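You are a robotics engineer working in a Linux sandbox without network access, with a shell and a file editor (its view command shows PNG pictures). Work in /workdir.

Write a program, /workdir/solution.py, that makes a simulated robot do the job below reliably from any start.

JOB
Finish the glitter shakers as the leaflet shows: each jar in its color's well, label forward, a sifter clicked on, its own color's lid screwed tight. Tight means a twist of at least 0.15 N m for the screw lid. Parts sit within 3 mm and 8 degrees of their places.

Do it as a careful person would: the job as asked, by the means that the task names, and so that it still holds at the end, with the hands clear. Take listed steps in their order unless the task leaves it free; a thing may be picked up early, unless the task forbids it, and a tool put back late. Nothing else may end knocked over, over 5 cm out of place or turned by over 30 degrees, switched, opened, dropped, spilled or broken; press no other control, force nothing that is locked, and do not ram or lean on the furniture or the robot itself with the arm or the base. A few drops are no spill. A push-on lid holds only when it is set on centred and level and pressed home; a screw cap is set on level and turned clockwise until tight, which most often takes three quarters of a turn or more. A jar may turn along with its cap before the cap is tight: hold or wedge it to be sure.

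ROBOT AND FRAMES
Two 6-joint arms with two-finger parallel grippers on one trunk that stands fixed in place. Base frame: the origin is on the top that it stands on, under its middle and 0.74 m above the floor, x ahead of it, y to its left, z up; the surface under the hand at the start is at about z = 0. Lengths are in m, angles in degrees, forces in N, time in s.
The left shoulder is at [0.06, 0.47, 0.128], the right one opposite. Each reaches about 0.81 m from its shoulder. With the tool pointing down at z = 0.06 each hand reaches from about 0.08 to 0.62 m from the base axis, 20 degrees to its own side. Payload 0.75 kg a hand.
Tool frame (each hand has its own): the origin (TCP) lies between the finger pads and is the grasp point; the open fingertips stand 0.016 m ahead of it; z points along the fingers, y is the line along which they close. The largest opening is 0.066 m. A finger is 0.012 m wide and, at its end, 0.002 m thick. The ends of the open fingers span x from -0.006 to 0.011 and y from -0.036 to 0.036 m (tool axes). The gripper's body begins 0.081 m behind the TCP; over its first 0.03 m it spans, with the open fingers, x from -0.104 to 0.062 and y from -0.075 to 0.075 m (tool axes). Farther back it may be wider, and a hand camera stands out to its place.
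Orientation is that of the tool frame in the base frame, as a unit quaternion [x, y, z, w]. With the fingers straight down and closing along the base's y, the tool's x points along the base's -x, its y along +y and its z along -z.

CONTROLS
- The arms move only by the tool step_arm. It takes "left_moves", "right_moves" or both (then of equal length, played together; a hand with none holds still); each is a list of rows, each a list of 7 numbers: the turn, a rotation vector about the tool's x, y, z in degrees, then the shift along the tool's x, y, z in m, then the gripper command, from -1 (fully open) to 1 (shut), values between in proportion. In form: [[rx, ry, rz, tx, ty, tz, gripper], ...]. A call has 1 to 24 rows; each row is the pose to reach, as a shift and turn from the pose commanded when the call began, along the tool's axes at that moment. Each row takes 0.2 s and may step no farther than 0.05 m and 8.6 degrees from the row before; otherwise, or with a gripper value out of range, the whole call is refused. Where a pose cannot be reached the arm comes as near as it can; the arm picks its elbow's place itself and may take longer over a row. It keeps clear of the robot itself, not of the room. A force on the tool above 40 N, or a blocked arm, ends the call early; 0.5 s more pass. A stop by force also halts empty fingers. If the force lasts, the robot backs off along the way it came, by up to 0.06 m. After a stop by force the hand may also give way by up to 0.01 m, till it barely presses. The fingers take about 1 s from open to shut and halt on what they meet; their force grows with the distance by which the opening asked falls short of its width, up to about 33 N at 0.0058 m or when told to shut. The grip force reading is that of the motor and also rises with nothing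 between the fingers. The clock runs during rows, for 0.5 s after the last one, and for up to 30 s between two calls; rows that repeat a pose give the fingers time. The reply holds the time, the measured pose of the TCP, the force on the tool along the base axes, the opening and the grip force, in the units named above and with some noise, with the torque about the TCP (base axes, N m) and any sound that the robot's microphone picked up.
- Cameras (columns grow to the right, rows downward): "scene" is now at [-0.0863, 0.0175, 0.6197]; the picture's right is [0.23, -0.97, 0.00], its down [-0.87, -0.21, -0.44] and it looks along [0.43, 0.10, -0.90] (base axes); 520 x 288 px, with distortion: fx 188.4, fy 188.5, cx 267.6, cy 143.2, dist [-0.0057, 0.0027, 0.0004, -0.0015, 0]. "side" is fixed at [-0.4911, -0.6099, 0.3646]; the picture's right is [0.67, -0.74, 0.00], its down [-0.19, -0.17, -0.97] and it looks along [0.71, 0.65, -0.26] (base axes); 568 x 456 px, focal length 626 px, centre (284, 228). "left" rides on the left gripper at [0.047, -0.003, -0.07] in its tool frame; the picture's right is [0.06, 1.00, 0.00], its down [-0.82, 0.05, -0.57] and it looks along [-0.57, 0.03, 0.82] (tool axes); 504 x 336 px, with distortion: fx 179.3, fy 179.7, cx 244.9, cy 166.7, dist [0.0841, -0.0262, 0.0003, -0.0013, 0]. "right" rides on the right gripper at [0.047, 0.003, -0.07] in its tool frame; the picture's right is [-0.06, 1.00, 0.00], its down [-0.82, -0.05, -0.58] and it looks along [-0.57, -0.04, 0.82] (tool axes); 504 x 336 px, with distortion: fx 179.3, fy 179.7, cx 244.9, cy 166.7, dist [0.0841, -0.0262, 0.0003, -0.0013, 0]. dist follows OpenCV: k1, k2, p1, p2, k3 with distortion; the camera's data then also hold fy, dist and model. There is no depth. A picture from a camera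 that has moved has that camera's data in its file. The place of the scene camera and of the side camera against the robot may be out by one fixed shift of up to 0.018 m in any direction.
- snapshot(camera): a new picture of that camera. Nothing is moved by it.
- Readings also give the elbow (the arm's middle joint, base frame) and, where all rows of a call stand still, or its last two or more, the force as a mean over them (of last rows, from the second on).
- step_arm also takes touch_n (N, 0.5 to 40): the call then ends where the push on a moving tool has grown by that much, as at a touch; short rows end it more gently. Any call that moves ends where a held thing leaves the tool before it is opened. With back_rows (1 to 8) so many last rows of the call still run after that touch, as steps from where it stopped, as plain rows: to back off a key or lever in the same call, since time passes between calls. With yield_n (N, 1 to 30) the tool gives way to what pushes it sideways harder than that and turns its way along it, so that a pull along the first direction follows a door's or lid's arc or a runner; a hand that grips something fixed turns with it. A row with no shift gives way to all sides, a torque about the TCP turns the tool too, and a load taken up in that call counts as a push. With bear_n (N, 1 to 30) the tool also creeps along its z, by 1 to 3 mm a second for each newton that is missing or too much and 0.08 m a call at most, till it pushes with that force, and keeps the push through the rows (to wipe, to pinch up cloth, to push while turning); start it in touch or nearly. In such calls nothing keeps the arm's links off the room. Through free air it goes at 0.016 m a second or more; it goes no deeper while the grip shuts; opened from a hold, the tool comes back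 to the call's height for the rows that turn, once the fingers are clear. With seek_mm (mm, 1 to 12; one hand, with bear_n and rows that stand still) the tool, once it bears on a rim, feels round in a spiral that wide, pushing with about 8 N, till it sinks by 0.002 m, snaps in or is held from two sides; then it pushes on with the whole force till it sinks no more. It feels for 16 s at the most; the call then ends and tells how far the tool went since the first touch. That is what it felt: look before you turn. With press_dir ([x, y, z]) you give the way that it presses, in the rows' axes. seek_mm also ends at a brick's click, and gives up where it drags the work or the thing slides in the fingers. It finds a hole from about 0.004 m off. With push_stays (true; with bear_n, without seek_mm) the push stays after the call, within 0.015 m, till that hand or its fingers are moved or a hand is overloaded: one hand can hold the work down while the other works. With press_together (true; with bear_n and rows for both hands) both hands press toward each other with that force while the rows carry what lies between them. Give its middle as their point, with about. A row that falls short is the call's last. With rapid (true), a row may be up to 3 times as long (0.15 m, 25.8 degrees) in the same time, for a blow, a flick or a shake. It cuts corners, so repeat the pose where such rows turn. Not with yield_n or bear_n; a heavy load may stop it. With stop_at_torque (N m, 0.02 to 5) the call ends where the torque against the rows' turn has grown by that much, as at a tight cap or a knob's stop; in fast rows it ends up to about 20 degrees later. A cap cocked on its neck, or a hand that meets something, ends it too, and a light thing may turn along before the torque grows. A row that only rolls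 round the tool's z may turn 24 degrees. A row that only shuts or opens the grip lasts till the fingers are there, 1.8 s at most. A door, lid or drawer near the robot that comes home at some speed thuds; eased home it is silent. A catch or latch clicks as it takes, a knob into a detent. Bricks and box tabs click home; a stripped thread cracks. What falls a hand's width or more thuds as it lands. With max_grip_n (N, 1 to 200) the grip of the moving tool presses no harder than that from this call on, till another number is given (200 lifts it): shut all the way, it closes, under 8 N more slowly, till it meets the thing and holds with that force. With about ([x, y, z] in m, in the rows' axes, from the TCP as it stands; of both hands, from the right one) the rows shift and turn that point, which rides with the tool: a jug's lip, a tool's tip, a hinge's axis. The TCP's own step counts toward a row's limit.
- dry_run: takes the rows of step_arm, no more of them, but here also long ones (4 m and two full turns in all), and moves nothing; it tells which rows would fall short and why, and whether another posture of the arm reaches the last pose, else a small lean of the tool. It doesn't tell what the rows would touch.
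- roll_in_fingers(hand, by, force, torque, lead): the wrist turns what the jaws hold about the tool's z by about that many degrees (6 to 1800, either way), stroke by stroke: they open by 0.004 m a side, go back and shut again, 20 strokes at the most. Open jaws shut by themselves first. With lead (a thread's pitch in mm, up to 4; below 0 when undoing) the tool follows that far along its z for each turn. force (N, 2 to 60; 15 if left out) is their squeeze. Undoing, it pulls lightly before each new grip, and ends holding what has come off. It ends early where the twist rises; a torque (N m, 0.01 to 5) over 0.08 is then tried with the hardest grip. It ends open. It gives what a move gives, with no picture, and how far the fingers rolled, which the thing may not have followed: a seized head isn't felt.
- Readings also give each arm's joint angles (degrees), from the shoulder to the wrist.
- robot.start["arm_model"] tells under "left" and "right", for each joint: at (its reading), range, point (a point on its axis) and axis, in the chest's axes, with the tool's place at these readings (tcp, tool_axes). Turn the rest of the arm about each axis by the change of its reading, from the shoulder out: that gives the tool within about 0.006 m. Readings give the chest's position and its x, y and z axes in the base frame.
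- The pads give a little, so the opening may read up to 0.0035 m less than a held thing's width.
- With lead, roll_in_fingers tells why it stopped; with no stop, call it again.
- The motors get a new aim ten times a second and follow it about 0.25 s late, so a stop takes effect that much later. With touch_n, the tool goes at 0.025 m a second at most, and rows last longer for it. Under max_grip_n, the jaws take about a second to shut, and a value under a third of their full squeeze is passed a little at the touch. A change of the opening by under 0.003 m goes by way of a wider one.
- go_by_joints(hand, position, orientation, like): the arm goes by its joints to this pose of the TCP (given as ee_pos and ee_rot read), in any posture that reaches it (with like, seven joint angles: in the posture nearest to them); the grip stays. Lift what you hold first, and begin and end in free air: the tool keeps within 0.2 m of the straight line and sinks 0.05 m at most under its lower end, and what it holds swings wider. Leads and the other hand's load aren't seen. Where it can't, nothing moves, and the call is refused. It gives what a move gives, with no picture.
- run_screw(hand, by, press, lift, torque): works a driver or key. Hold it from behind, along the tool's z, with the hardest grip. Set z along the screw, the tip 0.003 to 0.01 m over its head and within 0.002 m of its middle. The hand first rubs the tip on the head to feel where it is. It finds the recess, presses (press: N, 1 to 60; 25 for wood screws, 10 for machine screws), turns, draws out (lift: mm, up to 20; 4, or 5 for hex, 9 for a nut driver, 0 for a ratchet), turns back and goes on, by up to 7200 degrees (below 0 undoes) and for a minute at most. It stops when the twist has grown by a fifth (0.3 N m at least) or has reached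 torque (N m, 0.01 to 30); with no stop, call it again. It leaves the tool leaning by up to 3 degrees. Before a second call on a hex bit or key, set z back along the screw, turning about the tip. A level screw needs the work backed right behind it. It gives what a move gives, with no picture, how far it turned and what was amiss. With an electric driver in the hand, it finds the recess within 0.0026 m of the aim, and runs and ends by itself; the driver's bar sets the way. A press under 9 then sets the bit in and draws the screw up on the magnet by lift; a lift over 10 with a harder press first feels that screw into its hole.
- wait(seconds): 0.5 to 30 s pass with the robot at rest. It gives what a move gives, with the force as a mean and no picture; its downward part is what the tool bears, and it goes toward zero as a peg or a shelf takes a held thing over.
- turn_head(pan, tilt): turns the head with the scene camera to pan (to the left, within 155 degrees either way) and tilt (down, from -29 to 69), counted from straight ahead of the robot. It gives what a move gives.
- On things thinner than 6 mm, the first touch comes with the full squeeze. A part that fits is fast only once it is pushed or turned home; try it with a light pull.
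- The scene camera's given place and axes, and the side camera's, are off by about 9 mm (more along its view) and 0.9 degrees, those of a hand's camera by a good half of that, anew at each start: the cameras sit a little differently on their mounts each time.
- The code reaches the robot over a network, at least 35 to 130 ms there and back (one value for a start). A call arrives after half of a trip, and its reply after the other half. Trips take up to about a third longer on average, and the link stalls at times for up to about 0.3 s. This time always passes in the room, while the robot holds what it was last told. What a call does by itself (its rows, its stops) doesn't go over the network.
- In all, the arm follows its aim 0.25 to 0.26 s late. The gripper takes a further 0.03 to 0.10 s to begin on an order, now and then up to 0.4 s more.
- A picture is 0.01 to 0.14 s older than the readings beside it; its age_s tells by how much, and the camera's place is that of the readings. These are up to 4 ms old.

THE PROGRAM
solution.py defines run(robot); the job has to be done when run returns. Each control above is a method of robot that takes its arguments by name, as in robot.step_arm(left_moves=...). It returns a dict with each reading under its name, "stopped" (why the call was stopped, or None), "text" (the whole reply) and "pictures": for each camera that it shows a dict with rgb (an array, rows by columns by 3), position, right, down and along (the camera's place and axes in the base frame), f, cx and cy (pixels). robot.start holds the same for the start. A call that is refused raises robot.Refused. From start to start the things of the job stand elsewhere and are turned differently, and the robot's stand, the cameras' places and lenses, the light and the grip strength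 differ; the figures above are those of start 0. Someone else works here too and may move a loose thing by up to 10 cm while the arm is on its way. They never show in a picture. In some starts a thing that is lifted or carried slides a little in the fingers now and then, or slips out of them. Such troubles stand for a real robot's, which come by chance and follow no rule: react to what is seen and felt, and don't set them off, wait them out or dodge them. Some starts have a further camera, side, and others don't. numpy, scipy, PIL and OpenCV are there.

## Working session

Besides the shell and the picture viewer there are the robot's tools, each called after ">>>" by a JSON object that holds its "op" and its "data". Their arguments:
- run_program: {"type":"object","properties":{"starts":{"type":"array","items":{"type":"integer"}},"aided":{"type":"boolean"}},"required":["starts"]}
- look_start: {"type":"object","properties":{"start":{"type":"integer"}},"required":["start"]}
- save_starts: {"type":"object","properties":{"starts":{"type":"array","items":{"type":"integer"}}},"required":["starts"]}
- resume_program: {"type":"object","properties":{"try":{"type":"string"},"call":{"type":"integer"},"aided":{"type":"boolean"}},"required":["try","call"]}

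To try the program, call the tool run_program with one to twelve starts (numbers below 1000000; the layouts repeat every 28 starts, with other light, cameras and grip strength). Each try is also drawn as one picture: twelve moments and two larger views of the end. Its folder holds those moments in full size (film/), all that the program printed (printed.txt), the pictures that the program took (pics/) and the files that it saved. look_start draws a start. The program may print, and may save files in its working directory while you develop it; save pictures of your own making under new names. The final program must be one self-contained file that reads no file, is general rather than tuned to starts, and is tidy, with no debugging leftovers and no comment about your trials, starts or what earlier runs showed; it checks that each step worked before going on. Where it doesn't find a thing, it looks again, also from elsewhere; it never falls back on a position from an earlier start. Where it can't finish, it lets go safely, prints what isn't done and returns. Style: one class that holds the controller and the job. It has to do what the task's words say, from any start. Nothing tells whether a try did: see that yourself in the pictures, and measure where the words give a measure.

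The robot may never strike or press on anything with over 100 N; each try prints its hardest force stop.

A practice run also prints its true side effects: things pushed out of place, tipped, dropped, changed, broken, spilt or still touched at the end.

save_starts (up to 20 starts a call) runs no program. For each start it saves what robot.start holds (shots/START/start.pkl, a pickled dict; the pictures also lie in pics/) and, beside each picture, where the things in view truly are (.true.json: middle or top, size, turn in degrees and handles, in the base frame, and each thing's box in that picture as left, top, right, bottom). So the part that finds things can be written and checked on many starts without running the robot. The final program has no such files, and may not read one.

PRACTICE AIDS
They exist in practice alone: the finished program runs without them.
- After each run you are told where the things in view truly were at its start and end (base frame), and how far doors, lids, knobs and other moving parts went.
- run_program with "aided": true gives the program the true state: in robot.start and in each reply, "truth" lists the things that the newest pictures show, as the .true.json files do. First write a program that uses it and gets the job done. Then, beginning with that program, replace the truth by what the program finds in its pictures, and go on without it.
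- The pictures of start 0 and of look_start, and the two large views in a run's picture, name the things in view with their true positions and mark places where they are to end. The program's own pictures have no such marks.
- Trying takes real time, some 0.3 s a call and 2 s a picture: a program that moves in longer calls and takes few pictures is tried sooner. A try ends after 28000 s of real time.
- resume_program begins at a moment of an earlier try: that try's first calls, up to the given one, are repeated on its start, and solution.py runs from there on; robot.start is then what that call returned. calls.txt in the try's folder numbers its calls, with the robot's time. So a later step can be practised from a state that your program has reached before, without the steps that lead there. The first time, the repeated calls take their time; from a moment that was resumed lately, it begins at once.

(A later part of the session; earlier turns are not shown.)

>>> {"op": "run_program", "data": {"starts": [0], "aided": true}}

```text
start 0: the program ran to its end; ended at 38 s after 45 calls; force stops 0; side effects: none; picture: runs/003_start0/film.png
truly, at the start (base frame, m): shaker caddy middle [0.32, 0.065, 0.019], turned -54.0 degrees; glitter jar middle [0.34, 0.409, 0.048], turned 18.0 degrees; glitter jar middle [0.148, 0.268, 0.044], turned 48.0 degrees; glitter jar middle [0.254, 0.306, 0.048], turned -142.0 degrees; glitter jar middle [0.086, 0.04, 0.044], turned 7.0 degrees; sifter middle [0.034, -0.114, 0.005], turned -1.0 degrees; screw lid middle [0.034, -0.264, 0.011], turned -11.0 degrees; sifter middle [0.277, -0.371, 0.005], turned 79.0 degrees; screw lid middle [0.386, -0.196, 0.015], turned 123.0 degrees; sifter middle [0.215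, -0.192, 0.009], turned -112.0 degrees; screw lid middle [0.147, -0.029, 0.011], turned 155.0 degrees; sifter middle [0.285, -0.264, 0.009], turned -62.0 degrees; screw lid middle [0.349, -0.277, 0.015], turned 90.0 degrees; shaker leaflet middle [0.57, 0.05, 0.133], turned -90.0 degrees; lid tray middle [0.315, -0.235, 0.005], turned -90.0 degrees; jar tray middle [0.326, 0.348, 0.005], turned -96.0 degrees
truly, at the end (base frame, m): shaker caddy middle [0.32, 0.065, 0.019], turned -54.0 degrees; glitter jar middle [0.34, 0.409, 0.048], turned 18.0 degrees; glitter jar middle [0.148, 0.268, 0.044], turned 48.0 degrees; glitter jar middle [0.254, 0.306, 0.048], turned -142.0 degrees; glitter jar middle [0.086, 0.04, 0.044], turned 7.0 degrees; sifter middle [0.034, -0.114, 0.005], turned -1.0 degrees; screw lid middle [0.034, -0.264, 0.011], turned -11.0 degrees; sifter middle [0.277, -0.371, 0.005], turned 79.0 degrees; screw lid middle [0.386, -0.196, 0.015], turned 123.0 degrees; sifter middle [0.215, -0.192, 0.009], turned -112.0 degrees; screw lid middle [0.147, -0.029, 0.011], turned 155.0 degrees; sifter middle [0.285, -0.264, 0.009], turned -62.0 degrees; screw lid middle [0.349, -0.277, 0.015], turned 90.0 degrees; teal t-shirt middle [0.393, -0.47, 0.032], its own corners (two of the hem, then the upper outer ends) [[0.314, -0.475, 0.001], [0.386, -0.466, 0.001], [0.443, -0.569, 0.001], [0.338, -0.394, 0.001]], the middle of its top edge [0.477, -0.493, 0.005], 20% lying open; lid tray middle [0.315, -0.235, 0.005], turned -90.0 degrees; shaker leaflet middle [0.57, 0.05, 0.133], turned -90.0 degrees
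03, -0.008] [19.6, -28.4, 0.0, 122.1, 0.0, 87.3, 19.4] [-1.1, 0.0, -1.9]
25.3 [0.2537, -0.4009, 0.2028] [-0.001, 1.0, -0.003, -0.008] [19.6, -28.4, 0.0, 121.8, 0.0, 87.6, 19.4] [-1.1, -0.3, -1.8]
26.0 [0.2542, -0.4008, 0.2039] [-0.002, 1.0, -0.003, -0.008] [19.6, -28.4, 0.0, 121.6, 0.0, 87.8, 19.4] [-1.2, -0.4, -1.6]
26.8 [0.2539, -0.4006, 0.2044] [-0.002, 1.0, -0.003, -0.008] [19.6, -28.4, 0.0, 121.5, 0.0, 88.0, 19.4] [0.3, 0.1, -1.8]
27.6 [0.2541, -0.4001, 0.2052] [-0.002, 1.0, -0.003, -0.007] [19.8, -28.4, 0.0, 121.3, 0.0, 88.0, 19.6] [-1.1, 0.3, -1.4]
28.3 [0.2541, -0.4001, 0.2054] [-0.002, 1.0, -0.003, -0.007] [19.8, -28.4, 0.0, 121.3, 0.0, 88.0, 19.6] [-1.0, -0.2, -0.7]
29.1 [0.2537, -0.3986, 0.2054] [-0.002, 1.0, -0.003, -0.007] [20.2, -28.4, 0.0, 121.3, 0.0, 88.0, 20.0] [-0.6, -0.6, -1.0]
29.9 [0.2535, -0.398, 0.2055] [-0.002, 1.0, -0.003, -0.007] [20.4, -28.4, 0.0, 121.2, 0.0, 88.0, 20.2] [0.2, -0.8, -1.7]
30.6 [0.2534, -0.3974, 0.2056] [-0.001, 1.0, -0.003, -0.007] [20.6, -28.3, 0.0, 121.2, 0.0, 88.0, 20.4] [-1.0, -0.3, -1.6]
31.4 [0.2537, -0.3972, 0.2053] [-0.002, 1.0, -0.003, -0.008] [20.6, -28.2, 0.0, 121.2, 0.0, 88.0, 20.4] [-1.0, 0.2, -1.2]
32.2 [0.2534, -0.3953, 0.2052] [-0.002, 1.0, -0.003, -0.009] [21.2, -28.1, 0.0, 121.1, 0.0, 88.0, 21.0] [-1.9, -0.2, -1.4]
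32.9 [0.2534, -0.3937, 0.2055] [-0.002, 1.0, -0.003, -0.008] [21.5, -28.0, 0.0, 121.0, 0.0, 88.0, 21.2] [-1.2, -0.2, -1.7]
33.7 [0.2533, -0.3932, 0.2051] [-0.002, 1.0, -0.003, -0.009] [21.7, -27.9, 0.0, 121.0, 0.0, 88.0, 21.5] [-1.2, -1.2, -0.7]
34.4 [0.2531, -0.3921, 0.2051] [-0.002, 1.0, -0.003, -0.009] [22.0, -27.8, 0.0, 121.0, 0.0, 88.0, 21.8] [-1.6, -0.6, -1.2]
wait wall 40.4 [] None
time: 38.0
left_ee_pos: [0.3385, 0.1558, 0.2235]
left_ee_rot: [0.001, 1.0, 0.009, -0.007]
left_wrist_force: [0.9, 0.1, 0.1]
left_mean force: [0.64, -0.85, 0.14]
left_torque: [0.01, -0.02, 0.0]
left_finger_gap: 0.0659
left_grip_force: 0.1
left_joint angles: [48.5, 12.8, 0.0, 74.2, 0.0, 94.3, 48.3]
left_elbow: [0.143, 0.377, 0.407]
right_ee_pos: [0.2536, -0.3918, 0.2055]
right_ee_rot: [-0.002, 1.0, -0.003, -0.008]
right_wrist_force: [-0.8, 0.1, -0.8]
right_mean force: [-1.1, -0.58, -0.55]
right_torque: [-0.01, 0.06, -0.02]
right_finger_gap: 0.0659
right_grip_force: 0.2
right_joint angles: [22.0, -27.8, 0.0, 120.9, 0.0, 88.0, 21.8]
right_elbow: [-0.0209, -0.5032, 0.4209]
chest position: [-0.0001, 0.0001, 0.1281]
chest axes: [[1.0, 0.0, 0.0], [0.0, 1.0, 0.0], [0.0, 0.0, 1.0]]
head pan, tilt: [0.0, 60.1]
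```

```bash
cd /workdir; ls runs runs/003_start0 runs/003_start0/*/; cut -c1-420 runs/003_start0/printed.txt | grep -v -E "^(chest|head|left_elbow|right_elbow|left_torque|right_torque|.*grip_force|.*finger_gap)" | head -130; head -8 runs/003_start0/calls.txt
```

```text
runs:
003_start0

runs/003_start0:
calls.txt
film
film.png
pics
printed.txt
solution.py

runs/003_start0/film/:
00_0s.png
01_6s.png
02_6s.png
03_11s.png
04_16s.png
05_21s.png
06_21s.png
07_27s.png
08_32s.png
09_38s.png
10_38s.png
11_38s.png

runs/003_start0/pics/:
000_left.json
000_left.png
000_right.json
000_right.png
000_scene.json
000_scene.png
000_side.json
000_side.png
002_left.json
002_left.png
step wall 0.8 [] None
time: 1.0
left_ee_pos: [0.3393, 0.1538, 0.2213]
left_ee_rot: [0.001, 1.0, 0.01, -0.009]
left_wrist_force: [2.2, -2.8, 1.1]
left_joint angles: [48.5, 13.5, 0.0, 73.6, 0.0, 94.5, 48.4]
right_ee_pos: [0.2741, -0.2238, 0.3228]
right_ee_rot: [-0.001, 1.0, -0.005, -0.004]
right_wrist_force: [-1.1, -0.1, -1.4]
right_joint angles: [49.0, -3.0, 0.0, 75.2, 0.0, 108.7, 48.8]
left joints allow a turn about the tool's z of: [220.0, -120.0]
[{'name': 'shaker caddy', 'centre': [0.32, 0.065, 0.019], 'size': [0.3, 0.084, 0.038], 'yaw': -54.0, 'tilt': 0, 'foot_top_z': [0.0, 0.038]}, {'name': 'glitter jar', 'centre': [0.34, 0.409, 0.048], 'size': [0.041, 0.041, 0.087], 'yaw': 18.0, 'tilt': 0, 'foot_top_z': [0.004, 0.091]}, {'name': 'glitter jar', 'centre': [0.148, 0.268, 0.044], 'size': [0.041, 0.041, 0.087], 'yaw': 48.0, 'tilt': 0, 'foot_top_z': [0.0, 0.087
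snap wall 1.7 ['left'] None
taken
['stopped', 'text', 'taken', 'truth', 'pictures']
[{'name': 'shaker caddy', 'centre': [0.32, 0.065, 0.019], 'size': [0.3, 0.084, 0.038], 'yaw': -54.0, 'tilt': 0, 'foot_top_z': [0.0, 0.038]}, {'name': 'glitter jar', 'centre': [0.34, 0.409, 0.048], 'size': [0.041, 0.041, 0.087], 'yaw': 18.0, 'tilt': 0, 'foot_top_z': [0.004, 0.091]}, {'name': 'glitter jar', 'centre': [0.148, 0.268, 0.044], 'size': [0.041, 0.041, 0.087], 'yaw': 48.0, 'tilt': 0, 'foot_top_z': [0.0, 0.087
wait wall 3.0 [] None
time: 2.6
left_ee_pos: [0.339, 0.1544, 0.2208]
left_ee_rot: [0.001, 1.0, 0.011, -0.01]
left_wrist_force: [2.0, -3.5, 1.2]
left_mean force: [2.7, -2.89, 1.23]
left_joint angles: [48.5, 13.4, 0.0, 73.9, 0.0, 94.4, 48.3]
right_ee_pos: [0.2741, -0.2237, 0.3229]
right_ee_rot: [-0.001, 1.0, -0.005, -0.004]
right_wrist_force: [0.0, -0.5, -0.9]
right_mean force: [-0.92, -0.66, -1.2]
right_joint angles: [49.0, -3.0, 0.0, 75.2, 0.0, 108.7, 48.8]
{'stopped': None, 'text': 'left hand would fall short: row 3 (row 3: the arm is stretched; short by 0.303 m and 109.0 degrees; no clear posture reaches the last pose from here)', 'left hand would fall short': 'row 3 (row 3: the arm is stretched; short by 0.303 m and 109.0 degrees; no clear posture reaches the last pose from here)', 'truth': [{'name': 'shaker caddy', 'centre': [0.32, 0.065, 0.019], 'size': [0.3, 0.084
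time: 3.9
left_ee_pos: [0.3389, 0.1545, 0.2208]
left_ee_rot: [0.001, 1.0, 0.011, -0.01]
left_wrist_force: [2.4, -2.2, 1.2]
left_joint angles: [48.5, 13.4, 0.0, 73.9, 0.0, 94.4, 48.3]
right_ee_pos: [0.2741, -0.2237, 0.323]
right_ee_rot: [-0.001, 1.0, -0.005, -0.004]
right_wrist_force: [-1.0, -0.8, -1.2]
right_joint angles: [49.0, -3.0, 0.0, 75.2, 0.0, 108.7, 48.8]
gbj wall 6.2 [] None
time: 5.6
left_ee_pos: [0.3389, 0.1546, 0.2209]
left_ee_rot: [0.001, 1.0, 0.011, -0.01]
left_wrist_force: [1.9, -2.6, 0.2]
left_joint angles: [48.5, 13.3, 0.0, 73.9, 0.0, 94.4, 48.3]
right_ee_pos: [0.25, -0.3997, 0.198]
right_ee_rot: [-0.001, 1.0, -0.003, -0.008]
right_wrist_force: [1.6, 1.2, 0.9]
right_joint angles: [20.3, -28.9, 0.0, 123.1, 0.1, 86.8, 20.1]
6.3 [0.2496, -0.3995, 0.1972] [-0.001, 1.0, -0.003, -0.008] [20.3, -29.1, 0.0, 123.3, 0.1, 86.7, 20.1] [1.7, 0.4, 0.3]
7.1 [0.2492, -0.3998, 0.198] [-0.001, 1.0, -0.002, -0.006] [20.3, -29.3, 0.0, 123.3, 0.1, 86.7, 20.1] [2.0, 0.2, 0.8]
7.8 [0.2487, -0.4, 0.1976] [-0.001, 1.0, -0.002, -0.006] [20.3, -29.4, 0.0, 123.5, 0.1, 86.7, 20.1] [2.4, 0.5, 0.1]
8.6 [0.2475, -0.4, 0.1974] [-0.002, 1.0, -0.002, -0.006] [20.4, -29.7, 0.0, 123.7, 0.1, 86.7, 20.2] [1.9, 0.2, 0.6]
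9.3 [0.2461, -0.4, 0.197] [-0.002, 1.0, -0.002, -0.005] [20.5, -29.9, 0.0, 123.9, 0.1, 86.7, 20.3] [3.4, 0.2, 0.8]
10.1 [0.2454, -0.4002, 0.1979] [-0.001, 1.0, -0.001, -0.004] [20.6, -30.2, 0.0, 124.0, 0.1, 86.8, 20.4] [1.6, -0.1, 0.7]
10.9 [0.2453, -0.4002, 0.1979] [-0.001, 1.0, -0.001, -0.004] [20.6, -30.2, 0.0, 124.0, 0.1, 86.8, 20.4] [0.9, 0.2, 1.3]
11.6 [0.2452, -0.4003, 0.1978] [-0.001, 1.0, -0.001, -0.004] [20.6, -30.2, 0.0, 124.0, 0.1, 86.8, 20.4] [0.4, -1.2, 0.1]
12.4 [0.2452, -0.4003, 0.1977] [-0.001, 1.0, -0.002, -0.005] [20.6, -30.2, 0.0, 124.0, 0.1, 86.8, 20.4] [0.0, 0.1, 0.2]
13.2 [0.2456, -0.4003, 0.197] [-0.001, 1.0, -0.002, -0.006] [20.5, -30.0, 0.0, 124.0, 0.1, 86.8, 20.3] [-0.8, -0.6, -0.1]
13.9 [0.2462, -0.4012, 0.1963] [-0.001, 1.0, -0.003, -0.008] [20.3, -29.7, 0.0, 124.0, 0.1, 86.8, 20.1] [-0.9, -0.3, -0.6]
14.7 [0.2463, -0.4012, 0.1963] [-0.001, 1.0, -0.003, -0.008] [20.2, -29.7, 0.0, 123.9, 0.1, 86.8, 20.1] [-1.6, 0.7, -0.7]
15.4 [0.247, -0.401, 0.1955] [-0.001, 1.0, -0.003, -0.01] [20.2, -29.4, 0.0, 123.9, 0.1, 86.8, 20.0] [-1.3, -0.5, -2.5]
16.2 [0.2476, -0.4009, 0.1953] [-0.001, 1.0, -0.003, -0.01] [20.2, -29.3, 0.0, 123.8, 0.1, 86.6, 20.0] [-1.4, 0.2, -0.4]
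16.9 [0.2485, -0.4007, 0.1949] [-0.001, 1.0, -0.003, -0.01] [20.2, -29.1, 0.0, 123.8, 0.1, 86.5, 20.0] [-1.2, -0.3, -0.3]
17.7 [0.2499, -0.4006, 0.1953] [-0.001, 1.0, -0.003, -0.011] [20.0, -28.8, 0.0, 123.5, 0.1, 86.5, 19.8] [-2.3, -0.3, -0.6]
18.5 [0.2506, -0.4004, 0.1954] [-0.001, 1.0, -0.003, -0.01] [20.0, -28.7, 0.0, 123.4, 0.1, 86.5, 19.8] [-1.5, -0.2, -1.7]
19.2 [0.2522, -0.4014, 0.1945] [-0.001, 1.0, -0.003, -0.011] [19.6, -28.4, 0.0, 123.4, 0.1, 86.3, 19.4] [-0.8, -0.3, -1.2]
20.0 [0.2533, -0.4011, 0.196] [-0.001, 1.0, -0.003, -0.008] [19.6, -28.4, 0.0, 123.1, 0.1, 86.3, 19.4] [-1.6, -0.4, -1.0]
20.7 [0.2538, -0.4009, 0.197] [-0.001, 1.0, -0.002, -0.007] [19.6, -28.4, 0.0, 122.9, 0.1, 86.4, 19.4] [-1.3, -0.3, -0.7]
21.5 [0.2541, -0.4009, 0.1982] [-0.001, 1.0, -0.002, -0.007] [19.6, -28.4, 0.0, 122.7, 0.1, 86.6, 19.4] [-1.2, 0.2, -1.6]
22.2 [0.2537, -0.4009, 0.1991] [-0.001, 1.0, -0.003, -0.008] [19.6, -28.4, 0.0, 122.5, 0.1, 86.9, 19.4] [-0.5, -0.7, -1.1]
23.0 [0.254, -0.4007, 0.2001] [-0.001, 1.0, -0.003, -0.007] [19.6, -28.4, 0.0, 122.3, 0.1, 87.0, 19.4] [-1.5, 0.3, -1.9]
23.8 [0.2539, -0.4007, 0.2003] [-0.001, 1.0, -0.003, -0.008] [19.6, -28.4, 0.0, 122.3, 0.0, 87.1, 19.4] [-1.1, -0.1, -2.1]
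24.5 [0.2536, -0.4008, 0.2013] [-0.001, 1.0, -0.003, -0.008] [19.6, -28.4, 0.0, 122.1, 0.0, 87.3, 19.4] [-1.1, 0.0, -1.9]
25.3 [0.2537, -0.4009, 0.2028] [-0.001, 1.0, -0.003, -0.008] [19.6, -28.4, 0.0, 121.8, 0.0, 87.6, 19.4] [-1.1, -0.3, -1.8]
26.0 [0.2542, -0.4008, 0.2039] [-0.002, 1.0, -0.003, -0.008] [19.6, -28.4, 0.0, 121.6, 0.0, 87.8, 19.4] [-1.2, -0.4, -1.6]
26.8 [0.2539, -0.4006, 0.2044] [-0.002, 1.0, -0.003, -0.008] [19.6, -28.4, 0.0, 121.5, 0.0, 88.0, 19.4] [0.3, 0.1, -1.8]
27.6 [0.2541, -0.4001, 0.2052] [-0.002, 1.0, -0.003, -0.007] [19.8, -28.4, 0.0, 121.3, 0.0, 88.0, 19.6] [-1.1, 0.3, -1.4]
28.3 [0.2541, -0.4001, 0.2054] [-0.002, 1.0, -0.003, -0.007] [19.8, -28.4, 0.0, 121.3, 0.0, 88.0, 19.6] [-1.0, -0.2, -0.7]
29.1 [0.2537, -0.3986, 0.2054] [-0.002, 1.0, -0.003, -0.007] [20.2, -28.4, 0.0, 121.3, 0.0, 88.0, 20.0] [-0.6, -0.6, -1.0]
29.9 [0.2535, -0.398, 0.2055] [-0.002, 1.0, -0.003, -0.007] [20.4, -28.4, 0.0, 121.2, 0.0, 88.0, 20.2] [0.2, -0.8, -1.7]
30.6 [0.2534, -0.3974, 0.2056] [-0.001, 1.0, -0.003, -0.007] [20.6, -28.3, 0.0, 121.2, 0.0, 88.0, 20.4] [-1.0, -0.3, -1.6]
31.4 [0.2537, -0.3972, 0.2053] [-0.002, 1.0, -0.003, -0.008] [20.6, -28.2, 0.0, 121.2, 0.0, 88.0, 20.4] [-1.0, 0.2, -1.2]
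32.2 [0.2534, -0.3953, 0.2052] [-0.002, 1.0, -0.003, -0.009] [21.2, -28.1, 0.0, 121.1, 0.0, 88.0, 21.0] [-1.9, -0.2, -1.4]
32.9 [0.2534, -0.3937, 0.2055] [-0.002, 1.0, -0.003, -0.008] [21.5, -28.0, 0.0, 121.0, 0.0, 88.0, 21.2] [-1.2, -0.2, -1.7]
33.7 [0.2533, -0.3932, 0.2051] [-0.002, 1.0, -0.003, -0.009] [21.7, -27.9, 0.0, 121.0, 0.0, 88.0, 21.5] [-1.2, -1.2, -0.7]
34.4 [0.2531, -0.3921, 0.2051] [-0.002, 1.0, -0.003, -0.009] [22.0, -27.8, 0.0, 121.0, 0.0, 88.0, 21.8] [-1.6, -0.6, -1.2]
wait wall 40.4 [] None
time: 38.0
left_ee_pos: [0.3385, 0.1558, 0.2235]
left_ee_rot: [0.001, 1.0, 0.009, -0.007]
left_wrist_force: [0.9, 0.1, 0.1]
left_mean force: [0.64, -0.85, 0.14]
left_joint angles: [48.5, 12.8, 0.0, 74.2, 0.0, 94.3, 48.3]
right_ee_pos: [0.2536, -0.3918, 0.2055]
right_ee_rot: [-0.002, 1.0, -0.003, -0.008]
right_wrist_force: [-0.8, 0.1, -0.8]
right_mean force: [-1.1, -0.58, -0.55]
right_joint angles: [22.0, -27.8, 0.0, 120.9, 0.0, 88.0, 21.8]
1 1.0 s step_arm
2 1.0 s snapshot
3 2.6 s wait
4 2.6 s dry_run
5 3.9 s turn_head
6 5.6 s go_by_joints
7 6.3 s step_arm
8 7.1 s step_arm
```

View /workdir/runs/003_start0/film.png

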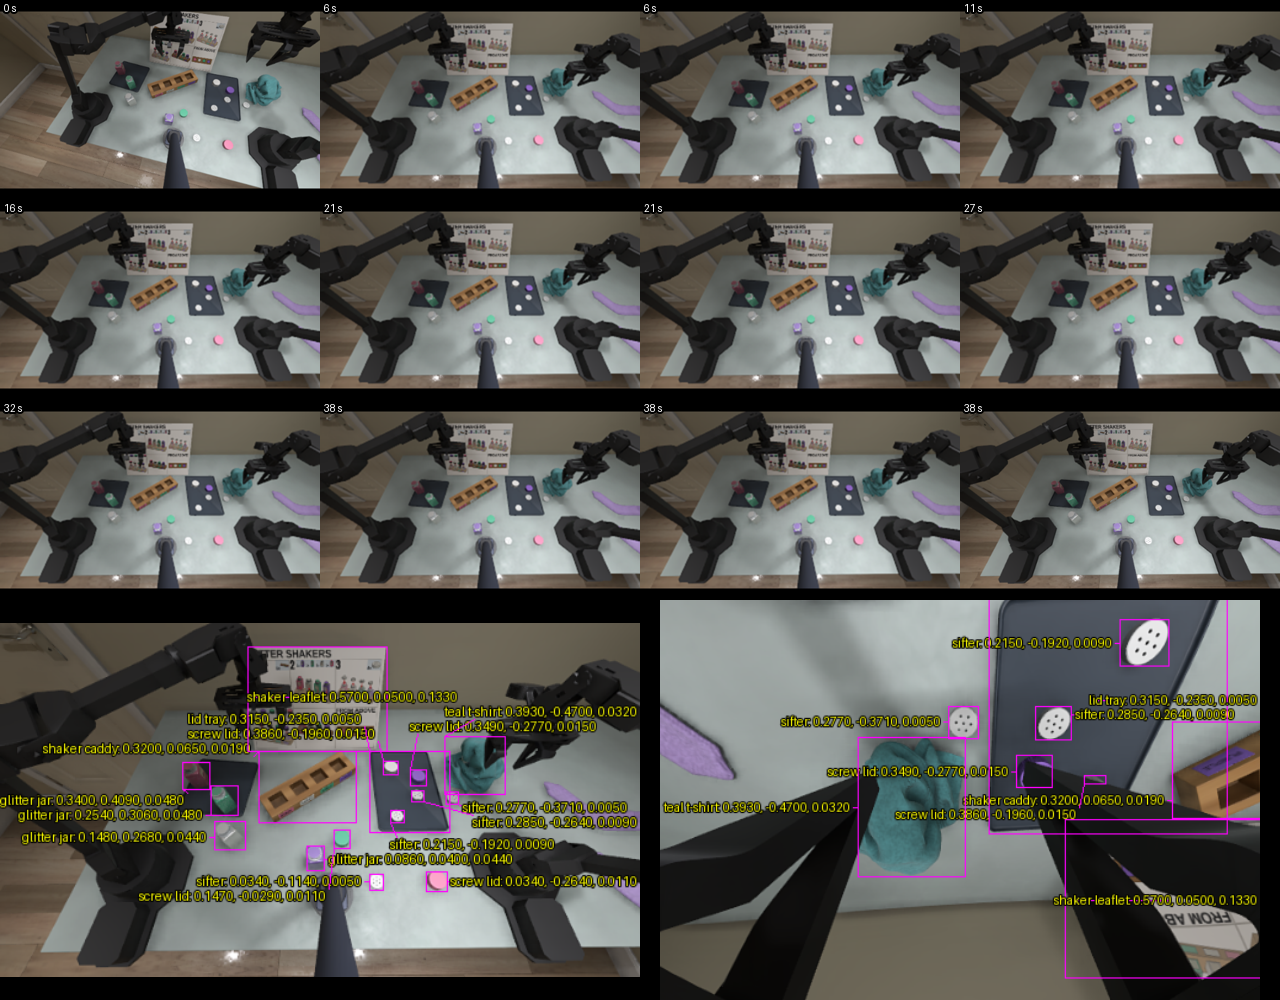

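```bash
cd /workdir; mkdir -p dev; cat > dev/kin.py <<'E'
import numpy as np
from scipy.spatial.transform import Rotation as Ro
J=[0,1,3,4,5,6]
def rot(v): return Ro.from_rotvec(v).as_matrix()
def down(yaw):
    return rot([0,0,np.radians(yaw)])@np.diag([-1.,1,-1])
class Arm:
    def __init__(s,start,hand):
        m=start['arm_model'][hand]
        C=np.array(start['chest axes']).T; c=np.array(start['chest position'])
        C=np.eye(3); c=np.array([0,0,0.128])
        s.at=np.radians(np.array(m['at'])[J]); s.range=np.radians(np.array(m['range'])[J])
        s.pt=np.array(m['point'])[J]@C.T+c; ax=np.array(m['axis'])[J]@C.T; s.ax=ax/np.linalg.norm(ax,axis=1)[:,None]
        s.tcp=C@np.array(m['tcp'])+c; s.R=Ro.from_matrix(C@np.array(m['tool_axes']).T).as_matrix()
    def fk(s,q,full=False):
        R=np.eye(3); t=np.zeros(3); P=[];A=[]
        for i in range(6):
            P.append(R@s.pt[i]+t); A.append(R@s.ax[i])
            Ri=rot(s.ax[i]*(q[i]-s.at[i]))
            t=t+R@(s.pt[i]-Ri@s.pt[i]); R=R@Ri
        p=R@s.tcp+t; Rt=R@s.R
        if full: return p,Rt,np.array(P),np.array(A)
        return p,Rt
    def ik(s,p,R,q):
        q=np.array(q,float)
        for it in range(40):
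            p0,R0,P,A=s.fk(q,True)
            e=np.r_[p-p0,Ro.from_matrix(R@R0.T).as_rotvec()]
            if np.abs(e).max()<1e-6: break
            Jm=np.vstack([np.cross(A,p0-P).T,A.T])
            d=np.linalg.solve(Jm.T@Jm+1e-6*np.eye(6),Jm.T@e); q+=d*min(1,0.4/np.abs(d).max())
        return q
E
python3 - <<'E'
import sys; sys.path.insert(0,'dev')
from kin import *
import pickle
s=pickle.load(open('shots/0/start.pkl','rb'))
for h in('left','right'):
  a=Arm(s,h)
  p,R,P,A=a.fk(np.zeros(6),True); print(np.round(P,4),np.round(A,3),p,np.round(R,3))
  for i in range(0,28,4):
    t=pickle.load(open(f'shots/{i}/start.pkl','rb'))
    q=np.radians(np.array(t['arm_model'][h]['at'])[J]); p,R=a.fk(q)
    Rm=Ro.from_quat(t[h+'_ee_rot']).as_matrix(); c=t['pictures'][h]
    Rc=np.array([c['right'],c['down'],c['along']]).T
    print(np.round((p-t[h+'_ee_pos'])*1000,1),np.round(np.degrees(Ro.from_matrix(R@Rm.T).as_rotvec()),2), np.round(R.T@(c['position']-p)*1000,1), np.round(Ro.from_matrix(R.T@Rc).as_rotvec(degrees=True),2))
E
```

```text
[[0.06   0.47   0.08  ]
 [0.06   0.47   0.128 ]
 [0.1195 0.47   0.428 ]
 [0.1195 0.47   0.628 ]
 [0.1195 0.47   0.728 ]
 [0.1195 0.4699 0.8328]] [[ 0.  0. -1.]
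 [-0.  1.  0.]
 [-0.  1. -0.]
 [ 0.  0. -1.]
 [-0.  1. -0.]
 [ 0. -0. -1.]] [0.11935085 0.46995778 0.92776576] [[ 1.     0.001 -0.001]
 [-0.001  1.     0.   ]
 [ 0.001 -0.     1.   ]]
[ 0.  -0.3  0.1] [-0.03  0.07  0.06] [ 48.3  -3.1 -69.9] [-28.08 -26.4   83.62]
[ 0.2 -0.2  0.1] [-0.06  0.08 -0.02] [ 48.6  -2.  -70.1] [-28.04 -26.51  83.64]
[-0.2 -0.  -0.1] [-0.01  0.05  0.06] [ 48.2  -1.7 -69.9] [-28.13 -26.44  83.7 ]
[ 0.  -0.1 -0.2] [-0.1   0.05  0.06] [ 47.8  -4.3 -69.9] [-27.97 -26.41  83.57]
[ 0.1 -0.2  0.1] [-0.03  0.02  0.05] [ 48.   -3.5 -69.8] [-28.07 -26.35  83.62]
[ 0.1 -0.2  0.2] [ 0.01  0.02 -0.04] [ 46.8  -3.9 -70. ] [-28.02 -26.48  83.64]
[ 0.  -0.1 -0.1] [-0.02  0.05  0.01] [ 48.6  -1.4 -69.9] [-28.17 -26.42  83.55]
[[ 0.06   -0.47    0.08  ]
 [ 0.06   -0.47    0.128 ]
 [ 0.1196 -0.47    0.4281]
 [ 0.1195 -0.47    0.628 ]
 [ 0.1195 -0.47    0.728 ]
 [ 0.1196 -0.47    0.8329]] [[ 0.  0.  1.]
 [-0.  1.  0.]
 [-0.  1.  0.]
 [-0. -0.  1.]
 [-0.  1. -0.]
 [-0. -0.  1.]] [ 0.11953855 -0.46999751  0.92786781] [[ 1.    -0.001 -0.001]
 [ 0.001  1.    -0.   ]
 [ 0.001  0.     1.   ]]
[ 0.  -0.1  0.1] [-0.05 -0.01 -0.1 ] [ 47.4   2.3 -70.7] [-26.86 -28.48  90.19]
[-0.  -0.1  0.1] [ 0.05  0.03 -0.03] [ 48.2   2.3 -70.7] [-26.82 -28.61  90.2 ]
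[0.1 0.  0.1] [ 0.04 -0.02 -0.08] [ 47.8   3.1 -70.3] [-26.89 -28.51  90.28]
[-0.2 -0.1  0.1] [-0.05 -0.02 -0.02] [ 46.7   2.1 -70.9] [-26.76 -28.48  90.15]
[-0.1 -0.1 -0.1] [-0.06  0.04 -0.11] [ 47.1   2.3 -70.7] [-26.86 -28.44  90.19]
[ 0.  -0.1  0. ] [-0.03 -0.01 -0.04] [ 46.3   2.6 -70.8] [-26.82 -28.57  90.2 ]
[-0.1 -0.  -0.1] [ 0.02  0.06 -0.05] [ 48.3   2.8 -70.9] [-26.93 -28.5   90.14]
```

```bash
cd /workdir; cat > dev/base.py <<'E'
import pickle
class B:
    def __init__(s,robot):
        s.r=robot; s.last=robot.start; s.arm={h:Arm(robot.start,h) for h in('left','right')}
        s.cmd={h:s.pose(h) for h in s.arm}; s.grip={h:-1. for h in s.arm}; s.log=[]; s.truth=robot.start.get('truth')
    def pose(s,h): return np.array(s.last[h+'_ee_pos']),Ro.from_quat(s.last[h+'_ee_rot']).as_matrix()
    def q(s,h): return np.radians(np.array(s.last[h+'_joint angles'])[J])
    def call(s,name,**k):
        r=getattr(s.r,name)(**k)
        if 'time' in r: s.last=r
        if r.get('stopped'): print('STOP',name,r['stopped'])
        return r
    def jump(s,h,p,R):
        q=s.arm[h].ik(np.array(p),R,s.q(h))
        s.call('go_by_joints',hand=h,position=list(map(float,p)),orientation=Ro.from_matrix(R).as_quat().tolist())
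        s.cmd[h]=(np.array(p,float),R)
    def rows(s,h,p,R,step=0.04,grip=None,hold=0):
        p0,R0=s.cmd[h]; d=R0.T@(np.array(p)-p0); w=Ro.from_matrix(R0.T@R).as_rotvec(degrees=True)
        n=int(max(1,np.ceil(np.linalg.norm(d)/step),np.ceil(np.linalg.norm(w)/8.4)))
        if grip is not None: s.grip[h]=grip
        return [[*(w*min(1,k/n)),*(d*min(1,k/n)),s.grip[h]] for k in range(1,n+1+hold)]
    def line(s,h,p,R=None,step=0.04,grip=None,hold=0,**k):
        if R is None: R=s.cmd[h][1]
        r=s.call('step_arm',**{h+'_moves':[[float(x) for x in row] for row in s.rows(h,p,R,step,grip,hold)]},**k)
        s.cmd[h]=(np.array(p,float),R) if not r['stopped'] else s.pose(h)
        return r
    def snap(s,cam,tag=''):
        r=s.call('snapshot',camera=cam)
        pic=r['pictures'][cam]
        s.log.append(dict(cam=cam,tag=tag,pic=pic,truth=r.get('truth'),read={k:v for k,v in s.last.items() if k not in('pictures','truth')},cmd=dict(s.cmd)))
        return pic
    def save(s):
        pickle.dump(dict(start=s.r.start,log=s.log),open('data.pkl','wb'))
E
cat > dev/exp1.py <<'E'
def run(robot):
    b=B(robot); T=robot.start['truth']
    rng=np.random.default_rng(1)
    side={'left':1,'right':-1}
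    for h in side: b.jump(h,[0.22,0.56*side[h],0.26],down(30*side[h]))
    b.call('turn_head',pan=0,tilt=62); b.snap('scene')
    for h in side:
        sg=side[h]
        for g in(0,1,-1):
            b.line(h,b.cmd[h][0],grip=g,hold=2); b.snap(h,'fingers')
        for k in range(22):
            p=np.array([rng.uniform(0.17,0.34),sg*rng.uniform(-0.12,0.36),rng.uniform(0.14,0.24)])
            az=np.degrees(np.arctan2(p[1]-0.47*sg,p[0]-0.06))
            R=down(az+rng.uniform(-130,130))
            if k%4==3: R=R@rot(np.radians([rng.uniform(-15,15),rng.uniform(-15,15),0]))
            try: b.jump(h,p,R)
            except robot.Refused as e: print('ref',e); continue
            b.call('wait',seconds=0.5); b.snap(h,'pose')
            if k%5==0:
                for d in([.012,0,0],[-.012,0,0],[0,.012,0],[0,-.012,0],[0,0,.012],[0,0,-.012])[k%2::1][:4]:
                    b.line(h,p+d); b.line(h,p,hold=2); b.snap(h,'hyst')
        b.jump(h,[0.22,0.56*sg,0.26],down(30*sg))
    b.save()
E
cat dev/kin.py dev/base.py dev/exp1.py > solution.py
```

```text
(no output)
```

>>> {"op": "run_program", "data": {"starts": [0,5,24], "aided": true}}

```text
start 0: the program ran to its end; ended at 231 s after 260 calls; force stops 0; side effects: none; picture: runs/004_start0/film.png
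truly, at the start (base frame, m): shaker caddy middle [0.32, 0.065, 0.019], turned -54.0 degrees; glitter jar middle [0.34, 0.409, 0.048], turned 18.0 degrees; glitter jar middle [0.148, 0.268, 0.044], turned 48.0 degrees; glitter jar middle [0.254, 0.306, 0.048], turned -142.0 degrees; glitter jar middle [0.086, 0.04, 0.044], turned 7.0 degrees; sifter middle [0.034, -0.114, 0.005], turned -1.0 degrees; screw lid middle [0.034, -0.264, 0.011], turned -11.0 degrees; sifter middle [0.277, -0.371, 0.005], turned 79.0 degrees; screw lid middle [0.386, -0.196, 0.015], turned 123.0 degrees; sifter middle [0.215, -0.192, 0.009], turned -112.0 degrees; screw lid middle [0.147, -0.029, 0.011], turned 155.0 degrees; sifter middle [0.285, -0.264, 0.009], turned -62.0 degrees; screw lid middle [0.349, -0.277, 0.015], turned 90.0 degrees; shaker leaflet middle [0.57, 0.05, 0.133], turned -90.0 degrees; lid tray middle [0.315, -0.235, 0.005], turned -90.0 degrees; jar tray middle [0.326, 0.348, 0.005], turned -96.0 degrees
truly, at the end (base frame, m): shaker caddy middle [0.32, 0.065, 0.019], turned -54.0 degrees; glitter jar middle [0.34, 0.409, 0.048], turned 18.0 degrees; glitter jar middle [0.148, 0.268, 0.044], turned 48.0 degrees; glitter jar middle [0.254, 0.306, 0.048], turned -142.0 degrees; glitter jar middle [0.086, 0.04, 0.044], turned 7.0 degrees; sifter middle [0.034, -0.114, 0.005], turned -1.0 degrees; screw lid middle [0.034, -0.264, 0.011], turned -11.0 degrees; sifter middle [0.277, -0.371, 0.005], turned 79.0 degrees; screw lid middle [0.386, -0.196, 0.015], turned 123.0 degrees; sifter middle [0.215, -0.192, 0.009], turned -112.0 degrees; screw lid middle [0.147, -0.029, 0.011], turned 155.0 degrees; sifter middle [0.285, -0.264, 0.009], turned -62.0 degrees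; screw lid middle [0.349, -0.277, 0.015], turned 90.0 degrees; teal t-shirt middle [0.393, -0.47, 0.032], its own corners (two of the hem, then the upper outer ends) [[0.314, -0.475, 0.001], [0.386, -0.466, 0.001], [0.443, -0.569, 0.001], [0.338, -0.394, 0.001]], the middle of its top edge [0.477, -0.493, 0.005], 20% lying open; purple sock middle [0.233, -0.79, 0.004], its own corners (two of the hem, then the upper outer ends) [[0.332, -0.682, 0.005], [0.179, -0.752, 0.005], [0.168, -0.927, 0.006], [0.225, -0.927, 0.007]], the middle of its top edge [0.251, -0.767, 0.001], 100% lying open; jar tray middle [0.326, 0.348, 0.005], turned -96.0 degrees
ref it found no way there; nothing moved
ref it found no way there; nothing moved
ref it found no way there; nothing moved
ref it found no way there; nothing moved
ref it found no way there; nothing moved

start 5: the program ran to its end; ended at 237 s after 260 calls; force stops 0; side effects: none; picture: runs/004_start5/film.png
truly, at the start (base frame, m): shaker caddy middle [0.28, 0.05, 0.019], turned -90.0 degrees; glitter jar middle [0.329, 0.354, 0.048], turned 34.0 degrees; glitter jar middle [0.186, 0.083, 0.044], turned -160.0 degrees; glitter jar middle [0.094, 0.126, 0.044], turned -95.0 degrees; glitter jar middle [0.369, 0.132, 0.044], turned -108.0 degrees; sifter middle [0.054, -0.102, 0.005], turned 73.0 degrees; screw lid middle [0.206, -0.201, 0.015], turned 155.0 degrees; sifter middle [0.179, -0.03, 0.005], turned -23.0 degrees; screw lid middle [0.366, -0.251, 0.015], turned -65.0 degrees; sifter middle [0.378, -0.072, 0.005], turned 142.0 degrees; screw lid middle [0.138, -0.121, 0.011], turned 77.0 degrees; sifter middle [0.425, 0.052, 0.005], turned -33.0 degrees; screw lid middle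 [0.285, -0.279, 0.015], turned 68.0 degrees; lid tray middle [0.315, -0.235, 0.005], turned -90.0 degrees; shaker leaflet middle [0.57, 0.05, 0.133], turned -90.0 degrees; teal t-shirt middle [0.393, -0.47, 0.032], its own corners (two of the hem, then the upper outer ends) [[0.314, -0.475, 0.001], [0.386, -0.466, 0.001], [0.443, -0.569, 0.001], [0.338, -0.394, 0.001]], the middle of its top edge [0.477, -0.493, 0.005], 20% lying open
truly, at the end (base frame, m): shaker caddy middle [0.28, 0.05, 0.019], turned -90.0 degrees; glitter jar middle [0.329, 0.354, 0.048], turned 34.0 degrees; glitter jar middle [0.186, 0.083, 0.044], turned -160.0 degrees; glitter jar middle [0.094, 0.126, 0.044], turned -95.0 degrees; glitter jar middle [0.369, 0.132, 0.044], turned -108.0 degrees; sifter middle [0.054, -0.102, 0.005], turned 73.0 degrees; screw lid middle [0.206, -0.201, 0.015], turned 155.0 degrees; sifter middle [0.179, -0.03, 0.005], turned -23.0 degrees; screw lid middle [0.366, -0.251, 0.015], turned -65.0 degrees; sifter middle [0.378, -0.072, 0.005], turned 142.0 degrees; screw lid middle [0.138, -0.121, 0.011], turned 77.0 degrees; sifter middle [0.425, 0.052, 0.005], turned -33.0 degrees; screw lid middle [0.285, -0.279, 0.015], turned 68.0 degrees; teal t-shirt middle [0.393, -0.47, 0.032], its own corners (two of the hem, then the upper outer ends) [[0.314, -0.475, 0.001], [0.386, -0.466, 0.001], [0.443, -0.569, 0.001], [0.338, -0.394, 0.001]], the middle of its top edge [0.477, -0.493, 0.005], 20% lying open; jar tray middle [0.291, 0.361, 0.005], turned -72.0 degrees; purple sock middle [0.233, -0.79, 0.004], its own corners (two of the hem, then the upper outer ends) [[0.332, -0.682, 0.005], [0.179, -0.752, 0.005], [0.168, -0.927, 0.006], [0.225, -0.927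, 0.007]], the middle of its top edge [0.251, -0.767, 0.001], 100% lying open
ref it found no way there; nothing moved
ref it found no way there; nothing moved
ref it found no way there; nothing moved
ref it found no way there; nothing moved
ref it found no way there; nothing moved

start 24: the program ran to its end; ended at 243 s after 260 calls; force stops 0; side effects: none; picture: runs/004_start24/film.png
truly, at the start (base frame, m): shaker caddy middle [0.33, 0.1, 0.019], turned -90.0 degrees; glitter jar middle [0.461, 0.228, 0.044], turned -152.0 degrees; glitter jar middle [0.157, 0.18, 0.044], turned -82.0 degrees; glitter jar middle [0.242, 0.166, 0.044], turned 160.0 degrees; glitter jar middle [0.425, 0.323, 0.048], turned 127.0 degrees; sifter middle [0.202, 0.067, 0.005], turned -78.0 degrees; screw lid middle [0.481, -0.131, 0.015], turned -154.0 degrees; sifter middle [0.165, -0.262, 0.005], turned -41.0 degrees; screw lid middle [0.342, -0.241, 0.015], turned -85.0 degrees; sifter middle [0.443, -0.019, 0.005], turned -7.0 degrees; screw lid middle [0.11, -0.01, 0.011], turned 1.0 degrees; sifter middle [0.199, -0.09, 0.005], turned 88.0 degrees; screw lid middle [0.421, 0.09, 0.011], turned 47.0 degrees; lid tray middle [0.365, -0.185, 0.005], turned -90.0 degrees; jar tray middle [0.401, 0.377, 0.005], turned -93.0 degrees; shaker leaflet middle [0.62, 0.1, 0.133], turned -90.0 degrees
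truly, at the end (base frame, m): shaker caddy middle [0.33, 0.1, 0.019], turned -90.0 degrees; glitter jar middle [0.461, 0.228, 0.044], turned -152.0 degrees; glitter jar middle [0.157, 0.18, 0.044], turned -82.0 degrees; glitter jar middle [0.242, 0.166, 0.044], turned 160.0 degrees; glitter jar middle [0.425, 0.323, 0.048], turned 127.0 degrees; sifter middle [0.202, 0.067, 0.005], turned -78.0 degrees; screw lid middle [0.481, -0.131, 0.015], turned -154.0 degrees; sifter middle [0.165, -0.262, 0.005], turned -41.0 degrees; screw lid middle [0.342, -0.241, 0.015], turned -85.0 degrees; sifter middle [0.443, -0.019, 0.005], turned -7.0 degrees; screw lid middle [0.11, -0.01, 0.011], turned 1.0 degrees; sifter middle [0.199, -0.09, 0.005], turned 88.0 degrees; screw lid middle [0.421, 0.09, 0.011], turned 47.0 degrees; purple sock middle [0.283, -0.74, 0.004], its own corners (two of the hem, then the upper outer ends) [[0.382, -0.632, 0.005], [0.229, -0.702, 0.005], [0.218, -0.877, 0.006], [0.275, -0.877, 0.007]], the middle of its top edge [0.301, -0.717, 0.001], 100% lying open; teal t-shirt middle [0.443, -0.42, 0.032], its own corners (two of the hem, then the upper outer ends) [[0.364, -0.425, 0.001], [0.436, -0.416, 0.001], [0.493, -0.519, 0.001], [0.388, -0.344, 0.001]], the middle of its top edge [0.527, -0.443, 0.005], 20% lying open; purple sock middle [0.063, -0.74, 0.004], its own corners (two of the hem, then the upper outer ends) [[0.162, -0.633, 0.005], [0.009, -0.702, 0.005], [-0.002, -0.877, 0.006], [0.055, -0.877, 0.007]], the middle of its top edge [0.081, -0.717, 0.001], 100% lying open
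ref it found no way there; nothing moved
ref it found no way there; nothing moved
ref it found no way there; nothing moved
ref it found no way there; nothing moved
ref it found no way there; nothing moved
```

```bash
cd /workdir; ls -la runs/*/ | head -60
```

```text
runs/003_start0/:
total 1116
drwxr-xr-x 4 agent agent    4096 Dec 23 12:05 .
drwxr-xr-x 6 agent agent    4096 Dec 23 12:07 ..
-rw-r--r-- 1 agent agent     831 Jan  1  1970 calls.txt
drwxr-xr-x 2 agent agent    4096 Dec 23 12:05 film
-rw-r--r-- 1 agent agent 1099467 Jan  1  1970 film.png
drwxr-xr-x 2 agent agent    4096 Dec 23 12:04 pics
-rw-r--r-- 1 agent agent   16177 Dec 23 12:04 printed.txt
-rw-r--r-- 1 agent agent    1573 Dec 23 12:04 solution.py

runs/004_start0/:
total 46524
drwxr-xr-x 4 agent agent     4096 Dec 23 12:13 .
drwxr-xr-x 6 agent agent     4096 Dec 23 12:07 ..
-rw-r--r-- 1 agent agent     5152 Jan  1  1970 calls.txt
-rw-r--r-- 1 agent agent 46328945 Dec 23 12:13 data.pkl
drwxr-xr-x 2 agent agent     4096 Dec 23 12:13 film
-rw-r--r-- 1 agent agent  1264966 Jan  1  1970 film.png
drwxr-xr-x 2 agent agent    12288 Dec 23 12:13 pics
-rw-r--r-- 1 agent agent      205 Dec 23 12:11 printed.txt
-rw-r--r-- 1 agent agent     4424 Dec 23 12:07 solution.py

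runs/004_start24/:
total 46528
drwxr-xr-x 4 agent agent     4096 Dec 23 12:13 .
drwxr-xr-x 6 agent agent     4096 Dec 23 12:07 ..
-rw-r--r-- 1 agent agent     5156 Jan  1  1970 calls.txt
-rw-r--r-- 1 agent agent 46335279 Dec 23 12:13 data.pkl
drwxr-xr-x 2 agent agent     4096 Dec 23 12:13 film
-rw-r--r-- 1 agent agent  1260904 Jan  1  1970 film.png
drwxr-xr-x 2 agent agent    12288 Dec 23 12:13 pics
-rw-r--r-- 1 agent agent      205 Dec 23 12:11 printed.txt
-rw-r--r-- 1 agent agent     4424 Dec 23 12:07 solution.py

runs/004_start5/:
total 46536
drwxr-xr-x 4 agent agent     4096 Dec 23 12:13 .
drwxr-xr-x 6 agent agent     4096 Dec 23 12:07 ..
-rw-r--r-- 1 agent agent     5153 Jan  1  1970 calls.txt
-rw-r--r-- 1 agent agent 46329384 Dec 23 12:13 data.pkl
drwxr-xr-x 2 agent agent     4096 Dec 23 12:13 film
-rw-r--r-- 1 agent agent  1274433 Jan  1  1970 film.png
drwxr-xr-x 2 agent agent    12288 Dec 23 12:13 pics
-rw-r--r-- 1 agent agent      205 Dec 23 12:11 printed.txt
-rw-r--r-- 1 agent agent     4424 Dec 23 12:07 solution.py
```

```bash
cd /workdir; cat > dev/mont.py <<'E'
import cv2,numpy as np
def mont(ims,path,cols=4,labels=None,scale=1):
    ims=[cv2.resize(i,None,fx=scale,fy=scale,interpolation=cv2.INTER_CUBIC) if scale!=1 else i.copy() for i in ims]
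    h=max(i.shape[0] for i in ims); w=max(i.shape[1] for i in ims)
    rows=(len(ims)+cols-1)//cols; out=np.zeros((rows*h,cols*w,3),np.uint8)
    for k,i in enumerate(ims):
        if i.ndim==2: i=np.dstack([i]*3)
        i=np.ascontiguousarray(i)
        if labels is not None: cv2.putText(i,str(labels[k]),(4,16),0,0.5,(255,255,0),1)
        out[k//cols*h:k//cols*h+i.shape[0],k%cols*w:k%cols*w+i.shape[1]]=i
    cv2.imwrite(path,out[:,:,::-1])
E
python3 - <<'E'
import sys; sys.path.insert(0,'dev')
from mont import *
import pickle
d=pickle.load(open('runs/004_start5/data.pkl','rb'))
L=[(i,l) for i,l in enumerate(d['log']) if l['tag']!='hyst' and l['cam']=='left']
mont([l['pic']['rgb'] for i,l in L[:20]],'tmp/a.png',4,[i for i,l in L])
E
```

```text
(no output)
```

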